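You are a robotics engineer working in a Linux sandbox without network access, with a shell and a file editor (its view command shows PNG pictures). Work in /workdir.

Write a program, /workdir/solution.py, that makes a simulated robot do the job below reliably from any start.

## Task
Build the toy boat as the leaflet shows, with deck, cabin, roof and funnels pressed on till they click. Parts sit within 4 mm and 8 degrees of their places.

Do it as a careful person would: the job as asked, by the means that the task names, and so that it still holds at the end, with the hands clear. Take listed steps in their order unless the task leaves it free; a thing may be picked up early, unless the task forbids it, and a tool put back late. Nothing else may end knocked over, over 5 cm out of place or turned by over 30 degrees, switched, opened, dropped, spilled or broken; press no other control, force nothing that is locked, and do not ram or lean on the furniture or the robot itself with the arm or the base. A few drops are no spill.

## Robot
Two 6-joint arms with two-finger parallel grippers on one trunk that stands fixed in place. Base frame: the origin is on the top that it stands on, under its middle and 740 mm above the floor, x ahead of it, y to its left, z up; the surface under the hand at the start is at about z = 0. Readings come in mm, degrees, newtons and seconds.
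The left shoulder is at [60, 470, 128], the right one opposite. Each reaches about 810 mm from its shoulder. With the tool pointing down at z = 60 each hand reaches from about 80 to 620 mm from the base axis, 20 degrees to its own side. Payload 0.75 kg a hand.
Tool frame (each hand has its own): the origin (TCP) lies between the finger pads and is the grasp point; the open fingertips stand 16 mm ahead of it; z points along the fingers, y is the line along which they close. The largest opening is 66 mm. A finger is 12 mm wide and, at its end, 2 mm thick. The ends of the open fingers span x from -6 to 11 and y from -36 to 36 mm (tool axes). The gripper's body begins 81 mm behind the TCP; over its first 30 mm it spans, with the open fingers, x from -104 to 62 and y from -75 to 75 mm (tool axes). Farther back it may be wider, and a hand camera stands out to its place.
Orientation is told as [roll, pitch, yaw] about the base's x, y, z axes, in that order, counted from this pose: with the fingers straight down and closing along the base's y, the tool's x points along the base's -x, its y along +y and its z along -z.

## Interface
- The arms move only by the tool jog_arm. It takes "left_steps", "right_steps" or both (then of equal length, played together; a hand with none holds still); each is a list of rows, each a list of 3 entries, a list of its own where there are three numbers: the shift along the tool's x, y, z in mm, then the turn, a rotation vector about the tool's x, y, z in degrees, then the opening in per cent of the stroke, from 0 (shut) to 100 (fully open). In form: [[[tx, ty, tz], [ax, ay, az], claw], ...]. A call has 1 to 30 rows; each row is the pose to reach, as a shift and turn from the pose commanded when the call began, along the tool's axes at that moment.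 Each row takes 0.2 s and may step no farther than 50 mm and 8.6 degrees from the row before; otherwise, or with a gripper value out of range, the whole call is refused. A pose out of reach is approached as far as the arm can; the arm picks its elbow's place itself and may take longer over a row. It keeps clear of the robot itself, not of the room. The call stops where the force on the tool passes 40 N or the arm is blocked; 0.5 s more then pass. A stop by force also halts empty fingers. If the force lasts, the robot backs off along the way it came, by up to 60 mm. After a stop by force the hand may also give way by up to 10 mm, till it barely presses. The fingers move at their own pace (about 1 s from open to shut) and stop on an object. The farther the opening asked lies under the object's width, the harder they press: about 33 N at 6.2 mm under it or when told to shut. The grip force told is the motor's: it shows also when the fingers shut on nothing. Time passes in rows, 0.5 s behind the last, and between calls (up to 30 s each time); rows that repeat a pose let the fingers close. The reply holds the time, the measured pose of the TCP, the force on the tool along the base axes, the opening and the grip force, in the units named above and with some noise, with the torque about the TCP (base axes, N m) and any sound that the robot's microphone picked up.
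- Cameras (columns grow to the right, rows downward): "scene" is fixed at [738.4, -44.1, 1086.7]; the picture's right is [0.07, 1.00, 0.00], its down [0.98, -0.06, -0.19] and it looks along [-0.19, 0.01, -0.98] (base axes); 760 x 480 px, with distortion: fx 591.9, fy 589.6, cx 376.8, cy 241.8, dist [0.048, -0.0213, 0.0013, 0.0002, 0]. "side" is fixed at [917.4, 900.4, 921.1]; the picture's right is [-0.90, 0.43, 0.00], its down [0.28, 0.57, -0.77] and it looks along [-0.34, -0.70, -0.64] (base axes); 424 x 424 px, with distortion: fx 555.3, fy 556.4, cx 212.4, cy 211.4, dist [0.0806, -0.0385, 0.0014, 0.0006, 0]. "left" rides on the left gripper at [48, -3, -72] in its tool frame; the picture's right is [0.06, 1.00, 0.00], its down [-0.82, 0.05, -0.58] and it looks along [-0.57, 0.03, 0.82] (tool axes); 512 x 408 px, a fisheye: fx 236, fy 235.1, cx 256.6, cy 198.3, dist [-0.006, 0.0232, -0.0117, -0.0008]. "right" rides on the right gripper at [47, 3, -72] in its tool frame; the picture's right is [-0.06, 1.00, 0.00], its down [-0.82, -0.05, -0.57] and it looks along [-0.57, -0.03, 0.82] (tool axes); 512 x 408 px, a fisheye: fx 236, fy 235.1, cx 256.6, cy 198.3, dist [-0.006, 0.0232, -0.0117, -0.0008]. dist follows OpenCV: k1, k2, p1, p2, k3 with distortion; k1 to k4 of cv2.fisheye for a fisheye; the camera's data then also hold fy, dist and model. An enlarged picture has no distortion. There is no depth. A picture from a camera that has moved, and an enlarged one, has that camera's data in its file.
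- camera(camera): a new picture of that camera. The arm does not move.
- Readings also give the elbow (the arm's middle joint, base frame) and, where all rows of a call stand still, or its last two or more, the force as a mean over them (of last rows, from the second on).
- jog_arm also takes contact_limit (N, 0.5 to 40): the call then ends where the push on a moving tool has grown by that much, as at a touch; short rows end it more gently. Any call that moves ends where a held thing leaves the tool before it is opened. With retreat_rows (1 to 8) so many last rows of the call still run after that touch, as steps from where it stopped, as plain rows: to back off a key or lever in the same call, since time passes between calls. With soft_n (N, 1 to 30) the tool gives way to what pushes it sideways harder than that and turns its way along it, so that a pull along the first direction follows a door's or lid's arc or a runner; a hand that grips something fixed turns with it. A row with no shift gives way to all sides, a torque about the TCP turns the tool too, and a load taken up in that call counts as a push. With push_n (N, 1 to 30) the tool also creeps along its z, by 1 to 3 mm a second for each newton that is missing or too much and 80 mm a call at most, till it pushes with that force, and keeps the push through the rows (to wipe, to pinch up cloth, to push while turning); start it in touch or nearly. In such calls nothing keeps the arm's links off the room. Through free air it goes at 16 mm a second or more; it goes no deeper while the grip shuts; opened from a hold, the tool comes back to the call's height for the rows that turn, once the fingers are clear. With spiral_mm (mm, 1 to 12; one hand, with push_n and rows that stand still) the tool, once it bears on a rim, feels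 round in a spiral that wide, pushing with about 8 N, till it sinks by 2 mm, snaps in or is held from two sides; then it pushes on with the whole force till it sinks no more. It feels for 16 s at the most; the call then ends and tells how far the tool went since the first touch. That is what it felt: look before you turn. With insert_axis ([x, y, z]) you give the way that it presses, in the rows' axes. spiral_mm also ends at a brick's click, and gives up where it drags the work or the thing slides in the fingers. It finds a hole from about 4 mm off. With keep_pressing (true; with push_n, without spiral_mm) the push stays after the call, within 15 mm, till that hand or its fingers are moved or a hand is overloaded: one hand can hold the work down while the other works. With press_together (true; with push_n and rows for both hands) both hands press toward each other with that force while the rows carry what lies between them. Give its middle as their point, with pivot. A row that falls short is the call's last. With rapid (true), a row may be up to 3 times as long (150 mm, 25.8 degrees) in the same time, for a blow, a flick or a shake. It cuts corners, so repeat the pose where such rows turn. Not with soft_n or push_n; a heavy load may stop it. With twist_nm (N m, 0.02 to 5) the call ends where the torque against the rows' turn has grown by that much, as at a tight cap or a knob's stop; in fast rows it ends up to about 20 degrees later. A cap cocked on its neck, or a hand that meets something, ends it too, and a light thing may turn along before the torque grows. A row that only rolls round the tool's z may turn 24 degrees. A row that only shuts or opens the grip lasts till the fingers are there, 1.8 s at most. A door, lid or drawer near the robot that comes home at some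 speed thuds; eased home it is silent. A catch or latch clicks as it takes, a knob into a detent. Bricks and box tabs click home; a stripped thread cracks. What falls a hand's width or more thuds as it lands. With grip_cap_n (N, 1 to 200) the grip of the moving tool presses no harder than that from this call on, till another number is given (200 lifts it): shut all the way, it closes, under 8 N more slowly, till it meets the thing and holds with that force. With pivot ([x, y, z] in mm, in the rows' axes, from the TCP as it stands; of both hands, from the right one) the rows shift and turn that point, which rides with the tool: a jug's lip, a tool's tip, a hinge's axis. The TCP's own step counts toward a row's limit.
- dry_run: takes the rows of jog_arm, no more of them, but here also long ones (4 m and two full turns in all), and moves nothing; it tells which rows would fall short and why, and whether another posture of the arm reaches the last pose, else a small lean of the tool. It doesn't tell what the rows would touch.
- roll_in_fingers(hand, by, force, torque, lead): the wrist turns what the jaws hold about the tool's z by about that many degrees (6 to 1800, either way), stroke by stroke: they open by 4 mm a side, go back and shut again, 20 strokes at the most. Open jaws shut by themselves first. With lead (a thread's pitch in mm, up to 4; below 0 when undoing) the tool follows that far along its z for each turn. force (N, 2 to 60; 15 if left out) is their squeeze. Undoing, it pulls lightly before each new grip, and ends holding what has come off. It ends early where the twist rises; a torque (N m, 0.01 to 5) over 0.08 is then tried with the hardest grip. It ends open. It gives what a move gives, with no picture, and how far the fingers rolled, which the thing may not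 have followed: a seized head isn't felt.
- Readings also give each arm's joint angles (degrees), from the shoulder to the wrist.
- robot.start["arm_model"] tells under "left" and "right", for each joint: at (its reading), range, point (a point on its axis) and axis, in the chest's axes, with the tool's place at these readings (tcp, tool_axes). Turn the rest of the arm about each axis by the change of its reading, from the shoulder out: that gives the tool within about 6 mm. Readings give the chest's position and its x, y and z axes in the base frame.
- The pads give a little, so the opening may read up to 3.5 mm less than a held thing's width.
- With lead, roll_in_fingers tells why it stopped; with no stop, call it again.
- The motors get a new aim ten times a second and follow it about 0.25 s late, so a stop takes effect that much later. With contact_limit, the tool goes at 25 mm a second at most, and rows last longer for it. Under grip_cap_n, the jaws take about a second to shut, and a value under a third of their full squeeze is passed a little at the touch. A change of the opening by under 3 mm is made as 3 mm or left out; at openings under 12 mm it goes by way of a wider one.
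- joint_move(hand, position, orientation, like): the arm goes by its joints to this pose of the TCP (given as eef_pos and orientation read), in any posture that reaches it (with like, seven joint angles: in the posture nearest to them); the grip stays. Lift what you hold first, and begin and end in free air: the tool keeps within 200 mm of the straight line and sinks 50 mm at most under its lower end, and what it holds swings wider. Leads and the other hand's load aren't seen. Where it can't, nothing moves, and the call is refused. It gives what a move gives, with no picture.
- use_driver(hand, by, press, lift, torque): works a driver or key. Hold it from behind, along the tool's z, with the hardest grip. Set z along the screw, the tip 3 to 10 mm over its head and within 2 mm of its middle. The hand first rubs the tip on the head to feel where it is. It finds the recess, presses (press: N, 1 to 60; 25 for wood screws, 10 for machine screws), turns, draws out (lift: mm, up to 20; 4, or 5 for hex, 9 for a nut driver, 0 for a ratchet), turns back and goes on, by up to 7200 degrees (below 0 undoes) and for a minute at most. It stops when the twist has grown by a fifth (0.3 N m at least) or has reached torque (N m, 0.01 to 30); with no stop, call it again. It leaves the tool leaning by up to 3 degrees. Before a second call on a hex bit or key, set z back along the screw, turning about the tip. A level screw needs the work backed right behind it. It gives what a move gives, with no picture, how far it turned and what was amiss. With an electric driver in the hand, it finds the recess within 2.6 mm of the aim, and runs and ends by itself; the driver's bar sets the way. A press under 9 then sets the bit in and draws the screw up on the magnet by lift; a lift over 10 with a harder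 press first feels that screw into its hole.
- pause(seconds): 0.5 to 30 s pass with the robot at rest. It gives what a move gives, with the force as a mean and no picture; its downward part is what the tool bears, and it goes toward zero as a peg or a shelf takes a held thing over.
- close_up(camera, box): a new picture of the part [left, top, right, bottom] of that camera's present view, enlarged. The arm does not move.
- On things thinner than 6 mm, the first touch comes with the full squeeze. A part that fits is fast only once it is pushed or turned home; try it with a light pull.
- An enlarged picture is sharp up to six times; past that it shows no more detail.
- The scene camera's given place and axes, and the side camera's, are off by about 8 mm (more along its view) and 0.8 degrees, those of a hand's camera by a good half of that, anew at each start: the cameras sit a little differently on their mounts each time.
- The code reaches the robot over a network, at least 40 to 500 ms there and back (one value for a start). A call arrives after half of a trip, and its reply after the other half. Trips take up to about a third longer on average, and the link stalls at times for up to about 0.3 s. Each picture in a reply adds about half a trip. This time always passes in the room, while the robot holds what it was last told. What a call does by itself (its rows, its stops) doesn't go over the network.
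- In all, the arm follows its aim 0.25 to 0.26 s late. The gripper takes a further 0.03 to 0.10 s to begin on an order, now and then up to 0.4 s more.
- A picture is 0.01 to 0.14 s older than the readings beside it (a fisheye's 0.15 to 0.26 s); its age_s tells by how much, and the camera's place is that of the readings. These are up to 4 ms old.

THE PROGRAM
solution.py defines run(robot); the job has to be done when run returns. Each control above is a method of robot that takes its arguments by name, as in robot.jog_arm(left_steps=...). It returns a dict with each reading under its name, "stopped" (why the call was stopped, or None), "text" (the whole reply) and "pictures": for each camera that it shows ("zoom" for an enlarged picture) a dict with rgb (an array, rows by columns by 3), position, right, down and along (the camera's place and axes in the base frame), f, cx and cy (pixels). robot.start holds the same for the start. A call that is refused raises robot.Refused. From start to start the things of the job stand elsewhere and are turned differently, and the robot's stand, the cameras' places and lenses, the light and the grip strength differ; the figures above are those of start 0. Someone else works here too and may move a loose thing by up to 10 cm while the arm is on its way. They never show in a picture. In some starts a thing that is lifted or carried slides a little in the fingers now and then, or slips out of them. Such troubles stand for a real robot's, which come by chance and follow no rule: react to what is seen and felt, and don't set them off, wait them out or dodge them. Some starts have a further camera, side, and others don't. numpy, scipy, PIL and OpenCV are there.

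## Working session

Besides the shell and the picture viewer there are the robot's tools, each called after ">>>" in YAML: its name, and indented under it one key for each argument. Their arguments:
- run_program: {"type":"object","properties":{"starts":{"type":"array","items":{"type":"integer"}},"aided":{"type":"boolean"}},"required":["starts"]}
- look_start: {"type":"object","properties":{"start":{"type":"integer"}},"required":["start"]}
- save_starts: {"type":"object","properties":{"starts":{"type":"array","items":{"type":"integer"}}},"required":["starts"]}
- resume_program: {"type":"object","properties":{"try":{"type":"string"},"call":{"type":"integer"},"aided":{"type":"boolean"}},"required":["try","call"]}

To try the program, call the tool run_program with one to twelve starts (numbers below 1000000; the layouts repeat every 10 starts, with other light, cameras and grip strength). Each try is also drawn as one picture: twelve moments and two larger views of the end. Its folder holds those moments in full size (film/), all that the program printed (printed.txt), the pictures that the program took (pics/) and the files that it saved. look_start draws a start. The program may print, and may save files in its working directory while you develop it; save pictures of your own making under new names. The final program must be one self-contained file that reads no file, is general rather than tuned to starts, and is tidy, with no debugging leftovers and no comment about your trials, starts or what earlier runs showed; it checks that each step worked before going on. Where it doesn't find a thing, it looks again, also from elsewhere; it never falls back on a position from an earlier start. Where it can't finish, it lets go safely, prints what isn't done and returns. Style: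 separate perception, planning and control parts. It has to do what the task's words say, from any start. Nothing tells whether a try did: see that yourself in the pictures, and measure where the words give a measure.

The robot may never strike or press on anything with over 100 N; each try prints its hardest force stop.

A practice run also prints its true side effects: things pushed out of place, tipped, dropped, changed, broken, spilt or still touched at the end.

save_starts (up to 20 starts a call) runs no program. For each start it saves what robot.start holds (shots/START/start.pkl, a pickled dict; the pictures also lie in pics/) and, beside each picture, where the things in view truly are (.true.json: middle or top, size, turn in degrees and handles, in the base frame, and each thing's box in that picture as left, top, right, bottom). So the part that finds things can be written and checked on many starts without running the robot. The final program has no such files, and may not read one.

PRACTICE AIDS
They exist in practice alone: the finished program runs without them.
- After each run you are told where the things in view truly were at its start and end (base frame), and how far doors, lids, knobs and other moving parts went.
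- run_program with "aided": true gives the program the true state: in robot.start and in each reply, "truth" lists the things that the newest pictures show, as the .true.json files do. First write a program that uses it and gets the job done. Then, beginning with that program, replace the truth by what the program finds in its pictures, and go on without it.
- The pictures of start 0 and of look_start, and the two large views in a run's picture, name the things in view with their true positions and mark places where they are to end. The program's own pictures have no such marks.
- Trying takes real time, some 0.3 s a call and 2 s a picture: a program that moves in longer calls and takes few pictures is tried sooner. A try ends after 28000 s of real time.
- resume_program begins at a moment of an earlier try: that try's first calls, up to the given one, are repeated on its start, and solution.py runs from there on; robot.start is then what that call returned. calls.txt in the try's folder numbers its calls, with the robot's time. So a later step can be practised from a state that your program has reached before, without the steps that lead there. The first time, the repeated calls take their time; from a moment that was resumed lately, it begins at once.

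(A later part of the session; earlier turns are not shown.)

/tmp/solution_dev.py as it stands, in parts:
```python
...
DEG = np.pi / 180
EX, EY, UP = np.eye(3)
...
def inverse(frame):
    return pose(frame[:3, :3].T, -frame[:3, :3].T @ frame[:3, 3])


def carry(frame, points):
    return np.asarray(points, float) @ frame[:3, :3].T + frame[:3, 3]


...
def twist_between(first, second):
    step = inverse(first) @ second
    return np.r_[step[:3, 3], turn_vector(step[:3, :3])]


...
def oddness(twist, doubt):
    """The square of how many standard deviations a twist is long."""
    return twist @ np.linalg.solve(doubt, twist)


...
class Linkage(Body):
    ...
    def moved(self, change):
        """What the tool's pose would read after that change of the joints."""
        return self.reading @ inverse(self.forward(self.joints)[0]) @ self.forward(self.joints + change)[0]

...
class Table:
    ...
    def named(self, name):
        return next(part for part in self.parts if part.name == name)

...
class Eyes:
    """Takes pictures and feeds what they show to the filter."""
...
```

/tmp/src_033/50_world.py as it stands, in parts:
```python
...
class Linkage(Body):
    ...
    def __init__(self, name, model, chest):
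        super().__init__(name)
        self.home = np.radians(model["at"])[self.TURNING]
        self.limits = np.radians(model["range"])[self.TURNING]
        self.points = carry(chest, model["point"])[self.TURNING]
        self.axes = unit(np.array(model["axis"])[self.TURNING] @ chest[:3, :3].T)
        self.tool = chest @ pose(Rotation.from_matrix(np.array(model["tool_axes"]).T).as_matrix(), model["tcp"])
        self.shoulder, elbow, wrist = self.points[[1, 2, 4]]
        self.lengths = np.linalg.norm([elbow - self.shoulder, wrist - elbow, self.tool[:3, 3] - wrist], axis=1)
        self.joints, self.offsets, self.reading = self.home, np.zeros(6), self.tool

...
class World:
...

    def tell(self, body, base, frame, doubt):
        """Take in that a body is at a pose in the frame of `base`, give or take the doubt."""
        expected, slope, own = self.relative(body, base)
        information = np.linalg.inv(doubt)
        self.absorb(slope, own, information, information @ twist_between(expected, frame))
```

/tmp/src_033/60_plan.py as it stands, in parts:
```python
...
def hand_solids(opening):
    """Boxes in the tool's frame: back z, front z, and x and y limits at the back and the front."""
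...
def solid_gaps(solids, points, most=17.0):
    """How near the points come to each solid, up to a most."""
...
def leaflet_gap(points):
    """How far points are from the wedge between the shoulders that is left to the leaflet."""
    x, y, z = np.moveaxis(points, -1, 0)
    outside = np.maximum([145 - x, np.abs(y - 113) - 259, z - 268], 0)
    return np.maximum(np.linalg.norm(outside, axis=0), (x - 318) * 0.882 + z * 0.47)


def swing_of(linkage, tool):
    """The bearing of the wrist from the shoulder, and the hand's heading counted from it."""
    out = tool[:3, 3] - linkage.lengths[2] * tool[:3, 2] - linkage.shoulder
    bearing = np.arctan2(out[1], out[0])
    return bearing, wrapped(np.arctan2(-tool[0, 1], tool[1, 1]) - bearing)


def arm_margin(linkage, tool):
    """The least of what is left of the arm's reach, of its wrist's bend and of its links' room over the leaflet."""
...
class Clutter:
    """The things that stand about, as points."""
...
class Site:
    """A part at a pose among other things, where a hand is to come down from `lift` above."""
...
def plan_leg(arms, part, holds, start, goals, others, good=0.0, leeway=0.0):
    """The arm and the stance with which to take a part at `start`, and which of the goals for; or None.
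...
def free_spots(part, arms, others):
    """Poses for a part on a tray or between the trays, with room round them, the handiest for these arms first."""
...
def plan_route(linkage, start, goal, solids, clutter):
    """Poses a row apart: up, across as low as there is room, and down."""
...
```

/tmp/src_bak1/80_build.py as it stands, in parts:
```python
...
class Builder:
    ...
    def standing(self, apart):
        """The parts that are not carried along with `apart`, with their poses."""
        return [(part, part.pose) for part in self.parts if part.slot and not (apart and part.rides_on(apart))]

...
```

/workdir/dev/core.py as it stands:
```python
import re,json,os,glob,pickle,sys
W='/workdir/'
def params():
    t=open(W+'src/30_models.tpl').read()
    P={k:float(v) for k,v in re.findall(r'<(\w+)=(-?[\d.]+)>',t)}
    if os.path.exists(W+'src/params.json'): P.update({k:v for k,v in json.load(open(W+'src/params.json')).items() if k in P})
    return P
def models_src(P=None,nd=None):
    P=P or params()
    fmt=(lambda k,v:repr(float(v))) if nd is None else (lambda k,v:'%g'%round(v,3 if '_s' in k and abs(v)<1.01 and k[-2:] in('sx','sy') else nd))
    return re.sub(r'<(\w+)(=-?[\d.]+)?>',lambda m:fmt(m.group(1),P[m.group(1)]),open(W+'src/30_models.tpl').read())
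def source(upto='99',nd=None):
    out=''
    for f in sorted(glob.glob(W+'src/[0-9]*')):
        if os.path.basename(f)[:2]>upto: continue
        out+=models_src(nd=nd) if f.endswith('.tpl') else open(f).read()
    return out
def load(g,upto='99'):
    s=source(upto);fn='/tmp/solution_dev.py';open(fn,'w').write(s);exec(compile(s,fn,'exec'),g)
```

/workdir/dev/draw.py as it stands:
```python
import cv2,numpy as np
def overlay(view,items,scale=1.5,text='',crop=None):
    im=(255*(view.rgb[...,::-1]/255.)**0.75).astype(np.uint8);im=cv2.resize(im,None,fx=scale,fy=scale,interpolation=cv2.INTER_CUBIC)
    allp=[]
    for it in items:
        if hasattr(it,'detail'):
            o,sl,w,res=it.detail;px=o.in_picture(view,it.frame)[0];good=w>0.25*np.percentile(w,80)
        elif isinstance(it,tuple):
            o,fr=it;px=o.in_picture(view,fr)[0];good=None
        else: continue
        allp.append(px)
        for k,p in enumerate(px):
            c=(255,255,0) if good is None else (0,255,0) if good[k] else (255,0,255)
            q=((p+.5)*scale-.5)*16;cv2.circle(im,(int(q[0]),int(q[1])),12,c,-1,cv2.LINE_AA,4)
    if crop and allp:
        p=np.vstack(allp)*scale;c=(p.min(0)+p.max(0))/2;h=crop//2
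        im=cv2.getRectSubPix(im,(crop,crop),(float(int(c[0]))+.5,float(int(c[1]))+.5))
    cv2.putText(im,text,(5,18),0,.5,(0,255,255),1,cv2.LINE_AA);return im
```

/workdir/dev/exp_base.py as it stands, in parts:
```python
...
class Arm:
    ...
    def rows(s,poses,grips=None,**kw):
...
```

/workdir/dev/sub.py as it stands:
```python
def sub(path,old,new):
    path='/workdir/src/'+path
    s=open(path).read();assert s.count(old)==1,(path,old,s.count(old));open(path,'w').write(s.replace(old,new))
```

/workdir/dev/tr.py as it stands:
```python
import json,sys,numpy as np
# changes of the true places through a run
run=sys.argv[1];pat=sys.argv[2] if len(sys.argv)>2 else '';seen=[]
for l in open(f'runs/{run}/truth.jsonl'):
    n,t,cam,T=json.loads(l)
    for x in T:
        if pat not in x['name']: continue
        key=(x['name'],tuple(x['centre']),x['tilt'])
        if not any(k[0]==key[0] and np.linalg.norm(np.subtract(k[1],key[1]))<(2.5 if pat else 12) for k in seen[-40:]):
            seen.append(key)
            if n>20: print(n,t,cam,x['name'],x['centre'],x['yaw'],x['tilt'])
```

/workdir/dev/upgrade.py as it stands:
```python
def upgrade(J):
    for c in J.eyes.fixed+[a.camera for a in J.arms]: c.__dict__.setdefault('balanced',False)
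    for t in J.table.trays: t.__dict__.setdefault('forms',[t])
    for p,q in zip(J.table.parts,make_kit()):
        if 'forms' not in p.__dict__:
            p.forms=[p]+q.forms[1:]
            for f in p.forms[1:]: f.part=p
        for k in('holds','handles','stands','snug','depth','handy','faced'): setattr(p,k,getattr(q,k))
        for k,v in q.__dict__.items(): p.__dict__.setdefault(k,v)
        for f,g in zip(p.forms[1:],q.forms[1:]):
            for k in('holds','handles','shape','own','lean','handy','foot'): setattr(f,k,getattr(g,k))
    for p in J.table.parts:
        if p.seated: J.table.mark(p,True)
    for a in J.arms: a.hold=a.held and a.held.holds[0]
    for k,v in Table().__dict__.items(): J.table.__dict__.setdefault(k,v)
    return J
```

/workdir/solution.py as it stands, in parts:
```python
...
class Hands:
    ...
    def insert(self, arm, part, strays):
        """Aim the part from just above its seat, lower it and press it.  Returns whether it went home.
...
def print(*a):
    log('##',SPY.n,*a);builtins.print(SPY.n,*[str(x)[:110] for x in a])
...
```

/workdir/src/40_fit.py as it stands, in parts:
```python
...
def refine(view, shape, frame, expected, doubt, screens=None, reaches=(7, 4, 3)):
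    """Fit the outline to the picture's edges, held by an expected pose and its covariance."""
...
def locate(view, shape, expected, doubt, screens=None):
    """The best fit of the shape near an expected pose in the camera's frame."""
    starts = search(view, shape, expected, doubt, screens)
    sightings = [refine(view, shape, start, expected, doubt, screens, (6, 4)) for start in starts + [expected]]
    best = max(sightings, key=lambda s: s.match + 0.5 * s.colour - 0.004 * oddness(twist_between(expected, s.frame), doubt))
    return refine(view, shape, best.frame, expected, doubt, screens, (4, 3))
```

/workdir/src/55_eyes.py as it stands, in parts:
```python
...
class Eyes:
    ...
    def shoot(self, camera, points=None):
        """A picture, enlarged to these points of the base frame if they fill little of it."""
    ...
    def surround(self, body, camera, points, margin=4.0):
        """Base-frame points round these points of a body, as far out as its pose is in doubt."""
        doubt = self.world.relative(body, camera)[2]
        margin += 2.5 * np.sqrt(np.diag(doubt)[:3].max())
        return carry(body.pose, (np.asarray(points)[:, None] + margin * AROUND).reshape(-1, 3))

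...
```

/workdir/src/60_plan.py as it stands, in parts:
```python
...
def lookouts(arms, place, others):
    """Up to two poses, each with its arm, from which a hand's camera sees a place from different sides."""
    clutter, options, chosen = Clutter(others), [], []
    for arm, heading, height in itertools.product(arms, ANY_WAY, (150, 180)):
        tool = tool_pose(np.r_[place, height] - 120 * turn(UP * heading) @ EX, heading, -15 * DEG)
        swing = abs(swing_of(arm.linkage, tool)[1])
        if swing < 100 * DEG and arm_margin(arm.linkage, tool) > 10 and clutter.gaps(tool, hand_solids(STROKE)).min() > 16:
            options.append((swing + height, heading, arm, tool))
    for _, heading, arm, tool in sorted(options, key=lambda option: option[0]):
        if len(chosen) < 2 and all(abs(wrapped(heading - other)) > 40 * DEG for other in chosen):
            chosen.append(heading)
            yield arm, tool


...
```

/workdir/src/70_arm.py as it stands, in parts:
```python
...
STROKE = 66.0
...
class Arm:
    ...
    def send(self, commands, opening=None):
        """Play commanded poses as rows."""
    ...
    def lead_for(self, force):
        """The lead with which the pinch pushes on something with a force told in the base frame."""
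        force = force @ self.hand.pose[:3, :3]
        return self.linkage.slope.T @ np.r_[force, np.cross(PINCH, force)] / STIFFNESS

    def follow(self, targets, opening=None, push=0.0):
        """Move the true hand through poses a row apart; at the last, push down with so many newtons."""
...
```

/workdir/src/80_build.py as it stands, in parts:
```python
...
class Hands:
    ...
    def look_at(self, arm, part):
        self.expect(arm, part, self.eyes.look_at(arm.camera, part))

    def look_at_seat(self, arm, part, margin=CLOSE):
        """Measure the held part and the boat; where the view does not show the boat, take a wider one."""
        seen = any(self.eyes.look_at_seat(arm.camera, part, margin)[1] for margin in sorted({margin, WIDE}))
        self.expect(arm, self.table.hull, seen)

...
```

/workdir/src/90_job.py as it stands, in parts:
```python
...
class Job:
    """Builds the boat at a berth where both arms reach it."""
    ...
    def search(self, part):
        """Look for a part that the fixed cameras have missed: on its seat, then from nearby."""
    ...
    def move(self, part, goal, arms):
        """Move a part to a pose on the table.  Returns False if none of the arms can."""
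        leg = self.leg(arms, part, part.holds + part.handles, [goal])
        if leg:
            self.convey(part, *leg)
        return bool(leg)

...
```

```bash
cd /workdir && cat dev/final.py dev/mk.py; cat src/10_geometry.py src/20_shape.py
```

```text
"""the clean, self-contained build"""
import sys,re;sys.path.insert(0,'/workdir/dev')
import core
s=core.source(nd=2)
s=re.sub(r'\n    def note\(self, \*what\):\n        pass\n','',s)
s=re.sub(r'\n *self\.note\(.*\)','',s)
open('/workdir/solution.py','w').write(s);compile(s,'solution.py','exec')
print(len(s.splitlines()),'lines', max(map(len,s.splitlines())),'widest')
import sys;sys.path.insert(0,'/workdir/dev')
import core
s=core.source()
for f in sys.argv[1:]: s+='\n\n'+open('/workdir/dev/'+f+'.py').read()
open('/workdir/solution.py','w').write(s)
compile(s,'solution.py','exec')
"""Build the toy boat of the leaflet with two arms and their hand cameras.

Lengths are in mm.  A pose is a 4 x 4 matrix; a twist is a small motion (shift, turn in
radians) along a pose's own axes.
"""
import itertools

import cv2
import numpy as np
from scipy.optimize import lsq_linear
from scipy.spatial.transform import Rotation

# ======================================================================================
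# Geometry
# ======================================================================================

DEG = np.pi / 180
EX, EY, UP = np.eye(3)
FINGERS_DOWN = np.diag([-1.0, 1.0, -1.0])


def unit(v):
    v = np.asarray(v, float)
    return v / np.maximum(np.linalg.norm(v, axis=-1, keepdims=True), 1e-12)


def turn(vector):
    return cv2.Rodrigues(np.asarray(vector, float).reshape(3, 1))[0]


def turn_vector(matrix):
    return Rotation.from_matrix(matrix).as_rotvec()


def pose(rotation=np.eye(3), place=(0, 0, 0)):
    result = np.eye(4)
    result[:3, :3], result[:3, 3] = rotation, place
    return result


def shift(x, y, z):
    return pose(place=(x, y, z))


def raised(frame, height):
    return shift(0, 0, height) @ frame


def upright(place, heading):
    return pose(turn(UP * heading), place)


def heading_of(frame):
    return np.arctan2(frame[1, 0] - frame[0, 1], frame[0, 0] + frame[1, 1])


def lean_of(frame):
    return np.arccos(np.clip(frame[2, 2], -1, 1))


def wrapped(angle, period=2 * np.pi):
    return (angle + period / 2) % period - period / 2


def inverse(frame):
    return pose(frame[:3, :3].T, -frame[:3, :3].T @ frame[:3, 3])


def carry(frame, points):
    return np.asarray(points, float) @ frame[:3, :3].T + frame[:3, 3]


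def grid(area, pitch):
    """Places on the table top within an area's least and greatest x and y."""
    return np.mgrid[area[0]:area[1]:pitch, area[2]:area[3]:pitch, 0:1].reshape(3, -1).T.astype(float)


def twisted(frame, twist):
    return frame @ pose(turn(twist[3:]), twist[:3])


def twist_between(first, second):
    step = inverse(first) @ second
    return np.r_[step[:3, 3], turn_vector(step[:3, :3])]


def twist_map(frame):
    """The matrix that tells a twist of `frame` along the axes of its parent."""
    rotation = frame[:3, :3]
    result = np.zeros((6, 6))
    result[:3, :3] = result[3:, 3:] = rotation
    result[:3, 3:] = np.cross(frame[:3, 3], rotation.T).T
    return result


def spread(shifts, turns_deg):
    """The covariance of a twist from its standard deviations."""
    return np.diag(np.r_[np.ones(3) * shifts, np.ones(3) * turns_deg * DEG] ** 2)


def oddness(twist, doubt):
    """The square of how many standard deviations a twist is long."""
    return twist @ np.linalg.solve(doubt, twist)


def resting_spread(frame, slide, spin_deg, height=0.7, lean_deg=0.4):
    """The covariance of a pose that rests on a level floor."""
    axes = twist_map(pose(frame[:3, :3].T))
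    return axes @ spread((slide, slide, height), (lean_deg, lean_deg, spin_deg)) @ axes.T

# ======================================================================================
# Perception: shapes and their outlines
# ======================================================================================

class Shape:
    """A rigid thing: sampled curves that may show as edges, and a skin that hides things.

    A curve sample is a ball of some radius on a core line, with the normals of the two faces
    that meet there.  That covers sharp edges, rounded edges, cylinders and cones alike.
    """

    def __init__(self, step=1.0):
        self.step = step
        self.curves = np.zeros((0, 18))
        self.skin = np.zeros((0, 3, 3))
        self.skin_paint = np.zeros(0, int)
        self.points = None

    def add(self, other, frame=np.eye(4)):
        curves = other.curves.copy()
        curves[:, :3] = carry(frame, curves[:, :3])
        for k in (3, 6, 9):
            curves[:, k:k + 3] = curves[:, k:k + 3] @ frame[:3, :3].T
        self.curves = np.vstack([self.curves, curves])
        self.skin = np.concatenate([self.skin, carry(frame, other.skin)])
        self.skin_paint = np.r_[self.skin_paint, other.skin_paint]
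        return self

    def curve(self, core, along, first, second, step, paint, radius=0.0, slope=0.0, kind="ridge",
              crease=1.0):
        """kind: a "ridge" can be a silhouette, a "seam" never is, a "tube" always is."""
        rows = np.zeros((len(core), 18))
        rows[:, :3], rows[:, 3:6], rows[:, 6:9], rows[:, 9:12] = core, along, first, second
        cosine = (rows[:, 6:9] * rows[:, 9:12]).sum(1)
        width = {"ridge": np.sqrt(np.clip((1 + cosine) / 2, 0, 1)), "seam": 2, "tube": -2}[kind]
        for k, value in enumerate((radius, slope, width, crease * (kind != "tube"), step, paint)):
            rows[:, 12 + k] = value
        self.curves = np.vstack([self.curves, rows])

    def fractions(self, length, least=1):
        count = max(least, int(length / self.step + 0.37))
        return (np.arange(count)[:, None] + 0.5) / count, length / count

    def line(self, start, end, first, second, paint, **style):
        start, end = np.asarray(start, float), np.asarray(end, float)
        share, step = self.fractions(np.linalg.norm(end - start))
        self.curve(start + share * (end - start), unit(end - start), first, second, step, paint, **style)

    def cover(self, rings, paint, capped=True):
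        """Skin between rings that run anticlockwise and rise on the outside."""
        rings = np.asarray(rings, float)
        if capped:
            rings = np.concatenate([np.broadcast_to(rings[0].mean(0), rings[:1].shape), rings,
                                    np.broadcast_to(rings[-1].mean(0), rings[:1].shape)])
        following = np.roll(rings, -1, axis=1)
        skin = np.concatenate([np.stack([rings[:-1], following[:-1], following[1:]], 2),
                               np.stack([rings[:-1], following[1:], rings[1:]], 2)]).reshape(-1, 3, 3)
        skin = skin[np.linalg.norm(np.cross(skin[:, 1] - skin[:, 0], skin[:, 2] - skin[:, 0]), axis=1) > 1e-3]
        self.skin = np.concatenate([self.skin, skin])
        self.skin_paint = np.r_[self.skin_paint, np.full(len(skin), paint)]

    def loft(self, rings, paint, levels=None, uprights=True):
        """A flat-faced body through polygons; `levels` names those whose edges are drawn."""
        rings = np.asarray(rings, float)
        following = np.roll(rings, -1, axis=1)
        sides = unit(np.cross(following[:-1] - rings[1:], following[1:] - rings[:-1]))
        lids = np.broadcast_to(UP, rings[:1].shape)
        faces = np.concatenate([-lids, sides, lids])

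        def edge(start, end, first, second):
            bend = np.cross(first, second) @ unit(end - start)
            if abs(bend) > 0.05:
                self.line(start, end, first, second, paint, kind="ridge" if bend > 0 else "seam",
                          crease=float(first @ second < 0.75))

        for level in range(len(rings)):
            for k in range(rings.shape[1]):
                if levels is None or level in levels:
                    edge(rings[level, k], following[level, k], faces[level + 1, k], faces[level, k])
                if uprights and level + 1 < len(rings) and rings[level + 1, k, 2] > rings[level, k, 2]:
                    edge(rings[level, k], rings[level + 1, k], sides[level, k - 1], sides[level, k])
        self.cover(rings, paint)
        return self

    def block(self, low, high, radius, paint, foot=True, crease=0.5):
        """A box with rounded edges; without `foot` it grows out of a face under it."""
        low, high = np.array(low, float) + radius, np.array(high, float) - radius
        if not foot:
            low[2] -= radius
        for axis in range(3):
            others = [(axis + 1) % 3, (axis + 2) % 3]
            for signs in ((1, 1), (1, -1), (-1, 1), (-1, -1)):
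                start, normals = low.copy(), np.eye(3)[others] * np.array(signs)[:, None]
                start[others] = np.where(np.array(signs) > 0, high[others], low[others])
                end = start.copy()
                end[axis] = high[axis]
                if foot or normals[:, 2].min() >= 0:
                    self.line(start, end, *normals, paint, radius=radius, crease=crease)
        corners = np.array([[high[0], low[1]], high[:2], [low[0], high[1]], low[:2]]).repeat(2, axis=0)
        outward = np.array([[0, -1], [1, 0], [1, 0], [0, 1], [0, 1], [-1, 0], [-1, 0], [0, -1]])
        self.cover([np.c_[corners + outward * grow, np.full(8, z)] for grow, z in
                    ((0, low[2] - radius * foot), (radius, low[2]), (radius, high[2]), (0, high[2] + radius))], paint)
        return self

    def lathe(self, profile, paint, centre=(0, 0), crease=1.0, sides=12, capped=True):
        """A turned body from (radius, height, rounding) points, rising on the outside.

        A rounding of None draws no edge at that point.  `paint` may be a list, one entry a point.
        """
        points = np.array([p[:2] for p in profile], float)
        paints = np.broadcast_to(paint, len(points))
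        ways = np.vstack([[1, 0], unit(np.diff(points, axis=0)), [-1, 0]])
        normals = np.c_[ways[:, 1], -ways[:, 0]]
        middle = np.r_[centre, 0.0]
        rims = []
        for k, (point, rounding) in enumerate(zip(points, (p[2] for p in profile))):
            first, second = normals[k], normals[k + 1]
            convex = first[0] * second[1] - first[1] * second[0] > 1e-6
            radius = (rounding or 0) * convex
            core = point - radius * (first + second) / max(1 + first @ second, 1e-6)
            rims.append([core + radius * n for n in (first, unit(first + second), second)][:3 if radius else 1])
            if rounding is None:
                continue
            share, step = self.fractions(2 * np.pi * point[0], 12)
            out = np.c_[np.cos(2 * np.pi * share), np.sin(2 * np.pi * share), 0 * share]
            self.curve(middle + out * core[0] + UP * core[1], np.cross(UP, out), out * first[0] + UP * first[1],
                       out * second[0] + UP * second[1], step, paints[k], radius=radius,
                       kind="ridge" if convex else "seam",
                       crease=crease * (radius < 1.6) * (1.0 if first @ second < 0.9 or not convex else 0.0))
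        for k in range(len(points) - 1):
            start, end, normal = rims[k][-1], rims[k + 1][0], normals[k + 1]
            if normal[0] > 0.7 and end[1] - start[1] > 0.5 and (profile[k][2], profile[k + 1][2]) != (None, None):
                share, step = self.fractions(end[1] - start[1])
                wall = start + share * (end - start)
                radius = wall[:, 0] / normal[0]
                self.curve(middle + UP * (wall[:, 1] - radius * normal[1])[:, None], UP, EX, EX, step, paints[k],
                           radius=radius, slope=normal[1], kind="tube")
        angles = np.arange(sides) * 2 * np.pi / sides
        count = len(self.skin)
        self.cover([middle + np.c_[r * np.cos(angles), r * np.sin(angles), np.full(sides, z)]
                    for rim in rims for r, z in rim], paints[0], capped)
        nearest = np.searchsorted(np.maximum.accumulate(points[:, 1]), self.skin[count:, :, 2].mean(1), "right") - 1
        self.skin_paint[count:] = paints[np.clip(nearest, 0, len(points) - 1)]
        return self

    def drop(self, where):
        """Leave out the curve samples whose core points `where` picks."""
        self.curves = self.curves[~where(self.curves[:, :3])]
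        return self

    def cloud(self):
        """Points every few mm along the skin's edges."""
        if self.points is None:
            first, second = self.skin.reshape(-1, 3), np.roll(self.skin, 1, axis=1).reshape(-1, 3)
            counts = (np.linalg.norm(second - first, axis=1) / 2.5).astype(int) + 1
            points = np.vstack([np.linspace(a, b, n, endpoint=False) for a, b, n in zip(first, second, counts)])
            self.points = points[np.unique(np.round(points / 3), axis=0, return_index=True)[1]]
        return self.points


def first_hits(rays, skin):
    """For rays from the origin: the multiple of each at which it meets the skin, and the face."""
    normals = np.cross(skin[:, 1] - skin[:, 0], skin[:, 2] - skin[:, 0])
    offsets = (normals * skin[:, 0]).sum(1)
    facing = np.flatnonzero(offsets < 0)
    reach, face = np.full(len(rays), np.inf), np.zeros(len(rays), int)
    rays32 = rays.astype(np.float32)
    inside = np.ones((len(rays), len(facing)), bool)
    for k in range(3):
        inside &= rays32 @ np.cross(skin[facing, k], skin[facing, k - 1]).astype(np.float32).T >= 0
    ray, hit = np.nonzero(inside)
    hit = facing[hit]
    multiple = offsets[hit] / np.minimum((rays[ray] * normals[hit]).sum(1), -1e-9)
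    order = np.argsort(-multiple)
    reach[ray[order]], face[ray[order]] = multiple[order], hit[order]
    return reach, face


class Outline:
    """The edges of a shape that a view shows, with the shape at a pose in the camera's frame."""

    def __init__(self, view, shape, frame, screens=None, gap=3.0, clipped=True):
        curves, eye = shape.curves, inverse(frame)[:3, 3]
        sight = curves[:, :3] - eye
        size = curves[:, 16] * view.focal[0] / np.linalg.norm(sight, axis=1)
        kept = np.flatnonzero(np.diff(np.floor(np.r_[0, np.cumsum(size / gap)])) > 0)
        curves, sight, size = curves[kept], sight[kept], np.maximum(size[kept], gap)
        core, along, first, second = (curves[:, k:k + 3] for k in (0, 3, 6, 9))
        radius, slope, width, crease = curves[:, 12:16].T
        ahead = (sight * along).sum(1)
        square = sight - along * ahead[:, None]
        towards, middle = unit(square), unit(first + second)
        across = np.cross(along, towards)
        tip = (-radius - slope * ahead) / np.maximum(np.linalg.norm(square, axis=1), 1e-9)
        side = np.sqrt(np.clip(1 - slope ** 2 - tip ** 2, 0, 1))
        normal = [slope[:, None] * along + tip[:, None] * towards + sign * side[:, None] * across for sign in (1, -1)]
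        valid = [(side > 0.05) & ((n * middle).sum(1) >= width) for n in normal]
        points = [core + radius[:, None] * n for n in normal + [middle]]
        facing = np.maximum((unit(sight) * first).sum(1), (unit(sight) * second).sum(1))
        valid.append((crease > 0) & (facing < -0.08))
        valid, count = np.concatenate(valid), len(curves)
        source = np.tile(np.arange(count), 3)[valid]
        self.source = kept[source]
        self.points, self.normals = np.vstack(points)[valid], np.vstack(normal + [across])[valid]
        self.along, self.paint = along[source], curves[source, 17].astype(int)
        self.rim = (np.arange(3 * count) < 2 * count)[valid]
        seen_length = np.linalg.norm(np.cross(unit(sight), along), axis=1)[source]
        self.weight = seen_length * size[source] / gap * np.where(self.rim, 1, crease[source])
        self.blur = np.where(self.rim, 0, 0.4 * radius[source])
        self.whole = self.weight.sum()
        self.keep((view.shows(carry(frame, self.points)) | (not clipped)) & (seen_length > 0.2))
        skin, paints = carry(frame, shape.skin), shape.skin_paint
        if screens is not None:
            skin, paints = np.concatenate([skin, screens.skin]), np.r_[paints, screens.skin_paint]
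        rays = carry(frame, self.points + 0.3 * self.normals * self.rim[:, None])
        self.keep((1 - first_hits(rays, skin)[0]) * np.linalg.norm(rays, axis=1) < 1.0)
        reach, face = first_hits(carry(frame, self.points + 1.5 * self.normals), skin)
        self.border = self.rim & (np.isinf(reach) | (paints[face] != self.paint))

    def keep(self, chosen):
        for name in ("source", "points", "normals", "along", "paint", "rim", "weight", "blur"):
            setattr(self, name, getattr(self, name)[chosen])

    def in_picture(self, view, frame):
        """Pixels, unit normals and tangents in the picture, and pixels a mm across the edge."""
        pixels, moved, ahead = (view.project(carry(frame, self.points + 0.1 * d))
                                for d in (0, self.normals, self.along))
        tangent = unit(ahead - pixels)
        normal = tangent[:, ::-1] * (1, -1)
        scale = 10 * ((moved - pixels) * normal).sum(1)
        return pixels, normal * np.sign(scale)[:, None], tangent, np.abs(scale)
```

```bash
cd /workdir && grep -n "source" dev/draw.py; python - <<'E'
import sys;sys.path.insert(0,'dev')
from sub import sub
sub('20_shape.py','        self.source = kept[source]\n','')
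sub('20_shape.py','("source", "points",','("points",')
s=open('src/50_world.py').read();a=s.index('\n    def tell(');open('src/50_world.py','w').write(s[:a])
f=open('dev/final.py').read()
f=f.replace("open('/workdir/solution.py','w')","s=re.sub(r'\\n.*# dev(?=\\n)','',s)\nopen('/workdir/solution.py','w')")
f+='''
import ast,collections
t=ast.parse(s);used=collections.Counter()
for n in ast.walk(t):
    if isinstance(n,ast.Name) and isinstance(n.ctx,ast.Load): used[n.id]+=1
    if isinstance(n,ast.Attribute) and isinstance(n.ctx,ast.Load): used[n.attr]+=1
names={n.name for n in ast.walk(t) if isinstance(n,(ast.FunctionDef,ast.ClassDef))}|{n.id for n in ast.walk(t) if isinstance(n,ast.Name) and isinstance(n.ctx,ast.Store)}|{n.attr for n in ast.walk(t) if isinstance(n,ast.Attribute) and isinstance(n.ctx,ast.Store)}|{n.arg for n in ast.walk(t) if isinstance(n,ast.arg)}
print('unused',sorted(n for n in names if not used[n]))
import builtins
print('undefined',sorted({n.id for n in ast.walk(t) if isinstance(n,ast.Name) and isinstance(n.ctx,ast.Load)}-names-set(dir(builtins))-{'np','cv2','itertools','Rotation','lsq_linear'}))
'''
open('dev/final.py','w').write(f)
E
python dev/final.py; grep -n "#" solution.py | grep -v "====" ; awk 'length>130' solution.py; python -c "
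import sys;sys.path.insert(0,'dev');import core;print(core.models_src(nd=2))" | head -36
```

```text
2351 lines 137 widest
unused ['_', 'limits', 'run']
undefined ['trouble']
14:# Geometry
112:# Perception: shapes and their outlines
344:# Perception: the parts of the kit and the fingers
484:# Perception: finding a shape's pose in a picture
812:# Perception: one filter over the poses of the parts, the hands and the cameras
957:# The kit, as the leaflet shows it
1180:# Perception: taking pictures, and looking for things in them
1445:# Planning: room for the hand and the arm, grasps and routes
1705:# Control: one arm with soft, sticky joints
1905:# Control: taking parts and putting them down
2090:# The job: what to do next, and what to do when a step fails
    inner = [(-100.21, 15.88), (-92.98, 26.39), (-77.28, 31), (24.87, 31), (53.61, 27.33), (76.71, 18.39), (93.19, 7.75), (99.32, 1.62)]
        rings = [[(x, side * (opening / 2 + y), z) for x, y in ((far - margin, inner - margin / 3), (near + margin, inner - margin / 3),
                                                                (near + margin, outer + margin), (far - margin, outer + margin))][::side]
        view = self.shoot(camera, np.vstack([self.surround(part, camera, cloud), self.surround(part.support, camera, seat, margin)]))
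        view = self.shoot(camera, self.surround(arm.hand, camera, [(3, y * arm.width / 2, z) for y in (1, -1) for z in (16, -15)]))
    squares = sum(np.maximum(np.maximum(low - v, v - high), 0) ** 2 for v, low, high in ((x, x0, x1), (y, y0, y1), (z, *rows[:2])))
                if plan_leg(giver, part, part.holds + part.handles, spot, middles[:3], now, np.inf) and self.move(part, spot, giver):

# ======================================================================================
# Perception: the parts of the kit and the fingers
# ======================================================================================

BLUE, YELLOW, RED, ORANGE, GREEN, BLACK, WHITE, GREY, NAVY, PLAIN = range(10)
NEUTRAL = (BLACK, WHITE, GREY, NAVY)


def boat_ring(half, z):
    half = np.array(half, float)
    ring = np.vstack([half * (1, -1), half[::-1]])
    return np.c_[ring, np.full(len(ring), z)]


def hull_shape():
    outer = [(-105, 18), (-97, 30), (-80, 35), (25, 35), (55, 31), (80, 21), (98, 9), (105, 2)]
    inner = [(-100.21, 15.88), (-92.98, 26.39), (-77.28, 31), (24.87, 31), (53.61, 27.33), (76.71, 18.39), (93.19, 7.75), (99.32, 1.62)]
    keel = np.array(outer) * (0.931, 0.847)
    floor = np.array(inner) * (0.95, 0.78)
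    shape = Shape(1.5).loft([boat_ring(keel, 0), boat_ring(outer, 16.71), boat_ring(outer, 40), boat_ring(inner, 40),
                             boat_ring(inner, 16.71), boat_ring(floor, FLOOR_Z)], BLUE, levels=(0, 1, 2, 3))
    shape.drop(lambda p: (np.abs(p[:, 0] - NOTCH_X) < 4.5) & (p[:, 2] > 30))
    for side in (1, -1):
        for way in (1, -1):
            x = NOTCH_X + way * 4
            shape.line((x, side * 31, 40), (x, side * 35, 40), UP, -way * EX, BLUE)
            for y, out in ((31, -side), (35, side)):
                shape.line((x, side * y, 26), (x, side * y, 40), out * EY, -way * EX, BLUE)
    for middle in POCKETS_X:
        for way in (1, -1):
            near, far, arm = (middle + way * d for d in (16, 19, 9))
            for y0, y1, x0 in ((-12, 12, near), (9, 12, arm), (-12, -9, arm)):
                shape.block((min(x0, far), y0, FLOOR_Z), (max(x0, far), y1, 12), 0, BLUE, foot=False)
    return shape
```

```bash
cd /workdir && python - <<'E'
import sys;sys.path.insert(0,'dev')
from sub import sub
sub('50_world.py','        self.limits = np.radians(model["range"])[self.TURNING]\n','')
E
python dev/final.py >/dev/null; awk 'length>120 {print FILENAME":"FNR": "$0}' solution.py; grep -n "inner = \[" src/30_models.tpl | cut -c1-400; sed -n '/^def finger_shape/,$p' src/30_models.tpl
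```

```text
solution.py:359:     inner = [(-100.21, 15.88), (-92.98, 26.39), (-77.28, 31), (24.87, 31), (53.61, 27.33), (76.71, 18.39), (93.19, 7.75), (99.32, 1.62)]
solution.py:469:         rings = [[(x, side * (opening / 2 + y), z) for x, y in ((far - margin, inner - margin / 3), (near + margin, inner - margin / 3),
solution.py:470:                                                                 (near + margin, outer + margin), (far - margin, outer + margin))][::side]
solution.py:735:             draws = np.vstack([leaders, np.repeat(leaders, 60, axis=0) + stride * random.standard_normal((60 * len(leaders), 6))])
solution.py:806:     best = max(sightings, key=lambda s: s.match + 0.5 * s.colour - 0.004 * oddness(twist_between(expected, s.frame), doubt))
solution.py:1329:         view = self.shoot(camera, np.vstack([self.surround(part, camera, cloud), self.surround(part.support, camera, seat, margin)]))
solution.py:1433:         view = self.shoot(camera, self.surround(arm.hand, camera, [(3, y * arm.width / 2, z) for y in (1, -1) for z in (16, -15)]))
solution.py:1486:     squares = sum(np.maximum(np.maximum(low - v, v - high), 0) ** 2 for v, low, high in ((x, x0, x1), (y, y0, y1), (z, *rows[:2])))
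solution.py:1536:         gaps = np.minimum(solid_gaps(solids, carry(inverse(tool), self.points)), leaflet_gap(corners).min(1) + 3 * leeway)
solution.py:1594:     here, theres = Site(part, start, others, 45, leeway), [Site(part, goal, others, part.depth + 20, leeway) for goal in goals]
solution.py:1661:         if swing < 100 * DEG and arm_margin(arm.linkage, tool) > 10 and clutter.gaps(tool, hand_solids(STROKE)).min() > 16:
solution.py:1848:         self.send([self.linkage.moved(lead + self.lead_for(-UP * force * min(1, (k + 1) / rows))) for k in range(rows + 2)])
solution.py:1927:         arm.follow(plan_route(arm.linkage, arm.hand.pose, goal, solids, Clutter(self.table.standing(arm.held))), opening)
solution.py:2030:             seen = self.eyes.look_at_seat(arm.camera, part, margin)[0] and (not part.faced or self.eyes.look_at(arm.camera, part))
solution.py:2254:                 if plan_leg(giver, part, part.holds + part.handles, spot, middles[:3], now, np.inf) and self.move(part, spot, giver):
solution.py:2322:             lying = [spot @ form.own for form in part.forms[1:] if not part.stands for spot in free_spots(form, [arm], others)]
18:    inner = [(<i_x0=-101>, <i_y0=16>), (<i_x1=-94>, <i_y1=26.5>), (<i_x2=-79.5>, <i_y2=31>), (<i_x3=25>, <i_y2>), (<i_x4=54>, <i_y4=27>), (<i_x5=78>, <i_y5=17.5>), (<i_x6=94>, <i_y6=6.5>), (<i_x7=99>, <i_y7=1>)]
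def finger_shape(opening, margin=0.0):
    """Both fingers in the tool's frame; with a margin, as a screen that hides a little more."""
    sections = ((<F_n2=17.1>, <F_f2=-21.6>, <F_i2=5.3>, <F_o2=16>, -40), (<F_n=4.85>, <F_f=-4.85>, <F_i=0.3>, <F_o=1.8>, 16 + margin))
    if margin:
        sections = ((24, -30, 6, 32, -70), (23, -25, 5, 30, -48)) + sections
    shape = Shape()
    for side in (1, -1):
        rings = [[(x, side * (opening / 2 + y), z) for x, y in ((far - margin, inner - margin / 3), (near + margin, inner - margin / 3),
                                                                (near + margin, outer + margin), (far - margin, outer + margin))][::side]
                 for near, far, inner, outer, z in sections]
        shape.loft(rings, BLACK, levels=(len(sections) - 1,))
    shape.curves[:, 15] = 0
    return shape


TRAY_FLOOR, TRAY_RIM = 4.0, 13.0
FLOOR_Z, NOTCH_X, POCKETS_X = <FLOOR=4>, <NOTCH=-35>, (<POCK0=-68>, <POCK1=30>)
DECK_TOP, POST_X, CABIN_X, CUP_X, SOCKET_X = <DTOP=8>, <POST=-80>, <CABX=-20>, <CUP=42>, <SOCK=76>
CABIN_TOP, ROOF_TOP, PEG_X = <CTOP=34>, <RTOP=10>, <PEG=18.5>
```

```bash
cd /workdir && python - <<'E'
import sys;sys.path.insert(0,'dev')
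from sub import sub
sub('30_models.tpl','(<i_x3=25>, <i_y2>), (<i_x4=54>','(<i_x3=25>, <i_y2>),\n             (<i_x4=54>')
sub('30_models.tpl','''        rings = [[(x, side * (opening / 2 + y), z) for x, y in ((far - margin, inner - margin / 3), (near + margin, inner - margin / 3),
                                                                (near + margin, outer + margin), (far - margin, outer + margin))][::side]
                 for near, far, inner, outer, z in sections]
''','''        rings = []
        for near, far, inner, outer, z in sections:
            x0, x1, y0, y1 = far - margin, near + margin, inner - margin / 3, outer + margin
            corners = ((x0, y0), (x1, y0), (x1, y1), (x0, y1))
            rings.append([(x, side * (opening / 2 + y), z) for x, y in corners[::side]])
''')
sub('40_fit.py','''            draws = np.vstack([leaders, np.repeat(leaders, 60, axis=0) + stride * random.standard_normal((60 * len(leaders), 6))])
''','''            followers = np.repeat(leaders, 60, axis=0) + stride * random.standard_normal((60 * len(leaders), 6))
            draws = np.vstack([leaders, followers])
''')
sub('40_fit.py','''    starts = search(view, shape, expected, doubt, screens)
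    sightings = [refine(view, shape, start, expected, doubt, screens, (6, 4)) for start in starts + [expected]]
    best = max(sightings, key=lambda s: s.match + 0.5 * s.colour - 0.004 * oddness(twist_between(expected, s.frame), doubt))
''','''    def worth(sighting):
        return sighting.match + 0.5 * sighting.colour - 0.004 * oddness(twist_between(expected, sighting.frame), doubt)

    starts = search(view, shape, expected, doubt, screens) + [expected]
    best = max((refine(view, shape, start, expected, doubt, screens, (6, 4)) for start in starts), key=worth)
''')
sub('55_eyes.py','''        view = self.shoot(camera, np.vstack([self.surround(part, camera, cloud), self.surround(part.support, camera, seat, margin)]))
''','''        points = [self.surround(part, camera, cloud), self.surround(part.support, camera, seat, margin)]
        view = self.shoot(camera, np.vstack(points))
''')
sub('55_eyes.py','''        view = self.shoot(camera, self.surround(arm.hand, camera, [(3, y * arm.width / 2, z) for y in (1, -1) for z in (16, -15)]))
''','''        tips = [(3, y * arm.width / 2, z) for y in (1, -1) for z in (16, -15)]
        view = self.shoot(camera, self.surround(arm.hand, camera, tips))
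''')
sub('60_plan.py','''    squares = sum(np.maximum(np.maximum(low - v, v - high), 0) ** 2 for v, low, high in ((x, x0, x1), (y, y0, y1), (z, *rows[:2])))
''','''    squares = sum(np.maximum(np.maximum(low - v, v - high), 0) ** 2
                  for v, low, high in ((x, x0, x1), (y, y0, y1), (z, *rows[:2])))
''')
sub('60_plan.py','''        gaps = np.minimum(solid_gaps(solids, carry(inverse(tool), self.points)), leaflet_gap(corners).min(1) + 3 * leeway)
''','''        gaps = solid_gaps(solids, carry(inverse(tool), self.points))
        gaps = np.minimum(gaps, leaflet_gap(corners).min(1) + 3 * leeway)
''')
sub('60_plan.py','''    here, theres = Site(part, start, others, 45, leeway), [Site(part, goal, others, part.depth + 20, leeway) for goal in goals]
''','''    here = Site(part, start, others, 45, leeway)
    theres = [Site(part, goal, others, part.depth + 20, leeway) for goal in goals]
''')
sub('60_plan.py','''        swing = abs(swing_of(arm.linkage, tool)[1])
        if swing < 100 * DEG and arm_margin(arm.linkage, tool) > 10 and clutter.gaps(tool, hand_solids(STROKE)).min() > 16:
''','''        swing, reach = abs(swing_of(arm.linkage, tool)[1]), arm_margin(arm.linkage, tool)
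        if swing < 100 * DEG and reach > 10 and clutter.gaps(tool, hand_solids(STROKE)).min() > 16:
''')
sub('70_arm.py','''        self.send([self.linkage.moved(lead + self.lead_for(-UP * force * min(1, (k + 1) / rows))) for k in range(rows + 2)])
''','''        forces = force * np.minimum(np.arange(1, rows + 3) / rows, 1)
        self.send([self.linkage.moved(lead + self.lead_for(-UP * push)) for push in forces])
''')
sub('80_build.py','''        arm.follow(plan_route(arm.linkage, arm.hand.pose, goal, solids, Clutter(self.table.standing(arm.held))), opening)
''','''        clutter = Clutter(self.table.standing(arm.held))
        arm.follow(plan_route(arm.linkage, arm.hand.pose, goal, solids, clutter), opening)
''')
sub('80_build.py','''            seen = self.eyes.look_at_seat(arm.camera, part, margin)[0] and (not part.faced or self.eyes.look_at(arm.camera, part))
''','''            seen = self.eyes.look_at_seat(arm.camera, part, margin)[0]
            if seen and part.faced:
                seen = self.eyes.look_at(arm.camera, part)
''')
sub('90_job.py','''                if plan_leg(giver, part, part.holds + part.handles, spot, middles[:3], now, np.inf) and self.move(part, spot, giver):
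''','''                onward = plan_leg(giver, part, part.holds + part.handles, spot, middles[:3], now, np.inf)
                if onward and self.move(part, spot, giver):
''')
sub('90_job.py','''            lying = [spot @ form.own for form in part.forms[1:] if not part.stands for spot in free_spots(form, [arm], others)]
''','''            lying = [spot @ form.own for form in part.forms[1:] if not part.stands
                     for spot in free_spots(form, [arm], others)]
''')
E
python dev/final.py; rm -rf /tmp/src_037; cp -r src /tmp/src_037; df -h /workdir | tail -1
```

```text
2367 lines 120 widest
unused ['_', 'run']
undefined ['trouble']
/dev/vda        252G   22G   61G  26% /
```

```bash
cd /workdir && cat > dev/x_blind.py <<'E'
_seek=Eyes.seek
BLIND=['aft weight','axle']
def seek(self,camera,tiles,thing):
    if not camera.arm and thing.name in BLIND and thing.slot is None: return
    _seek(self,camera,tiles,thing)
Eyes.seek=seek
_init=Eyes.__init__
def init(self,*a):
    _init(self,*a);self.fixed=self.fixed[:1]
Eyes.__init__=init
_adv=Job.advance
def adv(self):
    if self.table.named('axle').seated: self.inspected=True;return
    _adv(self)
Job.advance=adv
E
python dev/mk.py harness x_blind
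```

```text
(no output)
```

>>> run_program:
  starts: [61,64]
  aided: true

```text
start 61: the program ran to its end; ended at 567 s after 317 calls; force stops 0; side effects: none; picture: runs/037_start61/film.png
truly, at the start (base frame, mm): boat hull middle [479.0, -74.0, 20.0], turned 115.0 degrees; ballast weight middle [602.0, -302.0, 15.0], turned -170.0 degrees; ballast weight middle [594.0, -252.0, 15.0], turned -170.0 degrees; paddle wheel axle middle [479.0, -294.0, 31.0], turned -170.0 degrees; boat mast middle [397.0, 260.0, 51.0], turned 95.0 degrees; toy captain middle [452.0, 265.0, 25.0], turned 95.0 degrees; orange lifebuoy middle [515.0, 262.0, 9.0], turned 95.0 degrees; white lifebuoy middle [579.0, 267.0, 9.0], turned 95.0 degrees; boat deck middle [527.0, -394.0, 22.0], turned -170.0 degrees; boat cabin middle [581.0, 160.0, 24.0], turned 95.0 degrees; cabin roof middle [501.0, 154.0, 15.0], turned 95.0 degrees; boat funnel middle [408.0, 121.0, 22.0], turned 95.0 degrees; boat funnel middle [404.0, 179.0, 22.0], turned 95.0 degrees; boat leaflet middle [193.0, 72.0, 133.0], turned 89.0 degrees; small red t-shirt middle [204.0, -254.0, 11.0], its own corners (two of the hem, then the upper outer ends) [[95.0, -281.0, 12.0], [95.0, -207.0, 8.0], [174.0, -188.0, 9.0], [176.0, -319.0, 11.0]], the middle of its top edge [92.0, -259.0, 8.0], 27% lying open; cabin parts tray middle [492.0, 198.0, 9.0], turned 95.0 degrees
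truly, at the end (base frame, mm): boat hull middle [399.0, -34.0, 20.0], turned 125.0 degrees; ballast weight middle [383.0, -10.0, 16.0], turned -57.0 degrees; ballast weight middle [438.0, -89.0, 16.0], turned 125.0 degrees; paddle wheel axle middle [418.0, -62.0, 29.0], turned -145.0 degrees; boat mast middle [397.0, 260.0, 51.0], turned 95.0 degrees; toy captain middle [452.0, 265.0, 25.0], turned 95.0 degrees; orange lifebuoy middle [389.0, -201.0, 5.0], turned 50.0 degrees; white lifebuoy middle [449.0, -190.0, 5.0], turned 20.0 degrees; boat deck middle [527.0, -394.0, 22.0], turned -170.0 degrees; boat cabin middle [581.0, 160.0, 24.0], turned 95.0 degrees; cabin roof middle [501.0, 154.0, 15.0], turned 95.0 degrees; boat funnel middle [408.0, 121.0, 22.0], turned 95.0 degrees; boat funnel middle [404.0, 179.0, 22.0], turned 95.0 degrees; deck parts tray middle [523.0, -342.0, 7.0], turned 100.0 degrees; small red t-shirt middle [204.0, -254.0, 11.0], its own corners (two of the hem, then the upper outer ends) [[95.0, -281.0, 12.0], [95.0, -207.0, 8.0], [174.0, -188.0, 9.0], [176.0, -319.0, 11.0]], the middle of its top edge [92.0, -259.0, 8.0], 27% lying open; cabin parts tray middle [492.0, 198.0, 9.0], turned 95.0 degrees
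316 Not on the boat: deck, cabin, roof, aft funnel, fore funnel, orange buoy, white buoy, captain, mast
317 t 564.3 real 593 cpu 92

start 64: the program ran to its end; ended at 442 s after 267 calls; force stops 0; side effects: none; picture: runs/037_start64/film.png
truly, at the start (base frame, mm): boat hull middle [485.0, -66.0, 20.0], turned 123.0 degrees; ballast weight middle [600.0, -328.0, 15.0], turned 170.0 degrees; ballast weight middle [608.0, -279.0, 15.0], turned 170.0 degrees; paddle wheel axle middle [486.0, -280.0, 31.0], turned 170.0 degrees; boat mast middle [405.0, 258.0, 51.0], turned 91.0 degrees; toy captain middle [460.0, 258.0, 25.0], turned 91.0 degrees; orange lifebuoy middle [523.0, 251.0, 9.0], turned 91.0 degrees; white lifebuoy middle [587.0, 251.0, 9.0], turned 91.0 degrees; boat deck middle [498.0, -390.0, 22.0], turned 170.0 degrees; boat cabin middle [581.0, 144.0, 24.0], turned 91.0 degrees; cabin roof middle [501.0, 144.0, 15.0], turned 91.0 degrees; boat funnel middle [406.0, 118.0, 22.0], turned 91.0 degrees; boat funnel middle [406.0, 176.0, 22.0], turned 91.0 degrees; boat leaflet middle [198.0, 104.0, 133.0], turned 88.0 degrees; small red t-shirt middle [204.0, -254.0, 11.0], its own corners (two of the hem, then the upper outer ends) [[95.0, -281.0, 12.0], [95.0, -207.0, 8.0], [174.0, -188.0, 9.0], [176.0, -319.0, 11.0]], the middle of its top edge [92.0, -259.0, 8.0], 27% lying open; cabin parts tray middle [496.0, 189.0, 9.0], turned 91.0 degrees
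truly, at the end (base frame, mm): boat hull middle [387.0, -32.0, 20.0], turned 127.0 degrees; ballast weight middle [429.0, -87.0, 16.0], turned 127.0 degrees; ballast weight middle [370.0, -9.0, 16.0], turned -53.0 degrees; paddle wheel axle middle [408.0, -60.0, 29.0], turned -143.0 degrees; boat mast middle [405.0, 258.0, 51.0], turned 91.0 degrees; toy captain middle [460.0, 258.0, 25.0], turned 91.0 degrees; orange lifebuoy middle [338.0, -260.0, 5.0], turned -44.0 degrees; white lifebuoy middle [370.0, -159.0, 5.0], turned 31.0 degrees; boat deck middle [498.0, -390.0, 22.0], turned 170.0 degrees; boat cabin middle [581.0, 144.0, 24.0], turned 91.0 degrees; cabin roof middle [501.0, 144.0, 15.0], turned 91.0 degrees; boat funnel middle [406.0, 118.0, 22.0], turned 91.0 degrees; boat funnel middle [406.0, 176.0, 22.0], turned 91.0 degrees; deck parts tray middle [512.0, -340.0, 7.0], turned 80.0 degrees; small red t-shirt middle [204.0, -254.0, 11.0], its own corners (two of the hem, then the upper outer ends) [[95.0, -281.0, 12.0], [95.0, -207.0, 8.0], [174.0, -188.0, 9.0], [176.0, -319.0, 11.0]], the middle of its top edge [92.0, -259.0, 8.0], 27% lying open; cabin parts tray middle [496.0, 189.0, 9.0], turned 91.0 degrees
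266 Not on the boat: deck, cabin, roof, aft funnel, fore funnel, orange buoy, white buoy, captain, mast
267 t 439.9 real 481 cpu 65
```

```bash
cd /workdir; for r in runs/037*; do echo $r; grep -E "found|##|-- take" $r/log.txt | cut -c1-130 | grep -v " scene " ; done; python dev/tr.py 037_start64 orange
```

```text
runs/037_start61
   found 34 right aft weight m0.88 c0.82 [ 601.4 -250.2    4.1] h7 lean0
-- take 37 orange buoy [510.9 269.5   4. ] left t20 h-25 cost0 open46
-- take 61 orange buoy [382.2  -3.1   0.1] right t10 h49 cost1 open46
-- take 85 aft weight [ 592.5 -238.2    4.1] right t14 h103 cost0 open44
-- take 118 white buoy [578.1 271.9   4. ] left t30 h-25 cost0 open46
-- take 143 white buoy [382.3  -2.6   0.8] right t10 h49 cost1 open46
-- take 168 hull [478.8 -71.4  -0.7] right t9 h115 cost0 open18
-- take 193 aft weight [ 380.6 -139.7   -0.4] right t9 h11 cost0 open30
-- take 240 fore weight [ 602.8 -299.     3.9] right t9 h9 cost0 open30
   found 278 right axle m0.86 c0.95 [ 479.3 -294.2   30.4] h10 lean0
-- take 282 axle [ 479.3 -294.2   30.4] right t10 h9 cost0 open26
## 316 Not on the boat: deck, cabin, roof, aft funnel, fore funnel, orange buoy, white buoy, captain, mast
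## 317 t 564.3 real 593 cpu 92
runs/037_start64
   found 33 right aft weight m0.87 c0.81 [ 610.8 -338.     4.2] h169 lean0
-- take 36 orange buoy [501.2 268.2   4. ] left t25 h-28 cost2 open46
-- take 60 orange buoy [362.   -2.4   0. ] right t10 h106 cost0 open46
-- take 82 white buoy [596.7 261.6   4. ] left t30 h-13 cost0 open46
-- take 105 white buoy [391.7  -1.5   0.6] right t10 h46 cost0 open46
-- take 129 hull [497. -60.   0.] right t15 h33 cost0 open18
-- take 153 aft weight [ 610.2 -336.8    5.2] right t9 h-10 cost0 open30
-- take 191 fore weight [ 620.9 -275.4    4. ] right t15 h-11 cost0 open30
   found 234 right axle m0.85 c0.95 [ 497.8 -283.4   30.1] h170 lean0
-- take 237 axle [ 497.8 -283.4   30.1] right t10 h-10 cost0 open26
## 266 Not on the boat: deck, cabin, roof, aft funnel, fore funnel, orange buoy, white buoy, captain, mast
## 267 t 439.9 real 481 cpu 65
50 78.7 left orange lifebuoy [343.0, -6.0, 13.0] 31.0 1
55 85.2 left orange lifebuoy [344.0, -10.0, 5.0] 31.0 0
73 118.5 right orange lifebuoy [338.0, -259.0, 13.0] -44.0 1
78 124.9 right orange lifebuoy [338.0, -260.0, 5.0] -44.0 0
```

```bash
cd /workdir && python dev/final.py && md5sum solution.py && cp solution.py /tmp/sol_038.py && cat > dev/end.py <<'E'
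"""python dev/end.py RUNPREFIX: look for the end truth in a run's folder"""
import sys,glob,os
for r in sorted(glob.glob('runs/'+sys.argv[1]+'*'))[:1]: print(os.listdir(r))
E
python dev/end.py 033
```

```text
2367 lines 120 widest
unused ['_', 'run']
undefined ['trouble']
c27ab2de21c8d4e3b713494f88858a6a  solution.py
['film', 'calls.txt', 'solution.py', 'printed.txt', 'pics', 'film.png']
```

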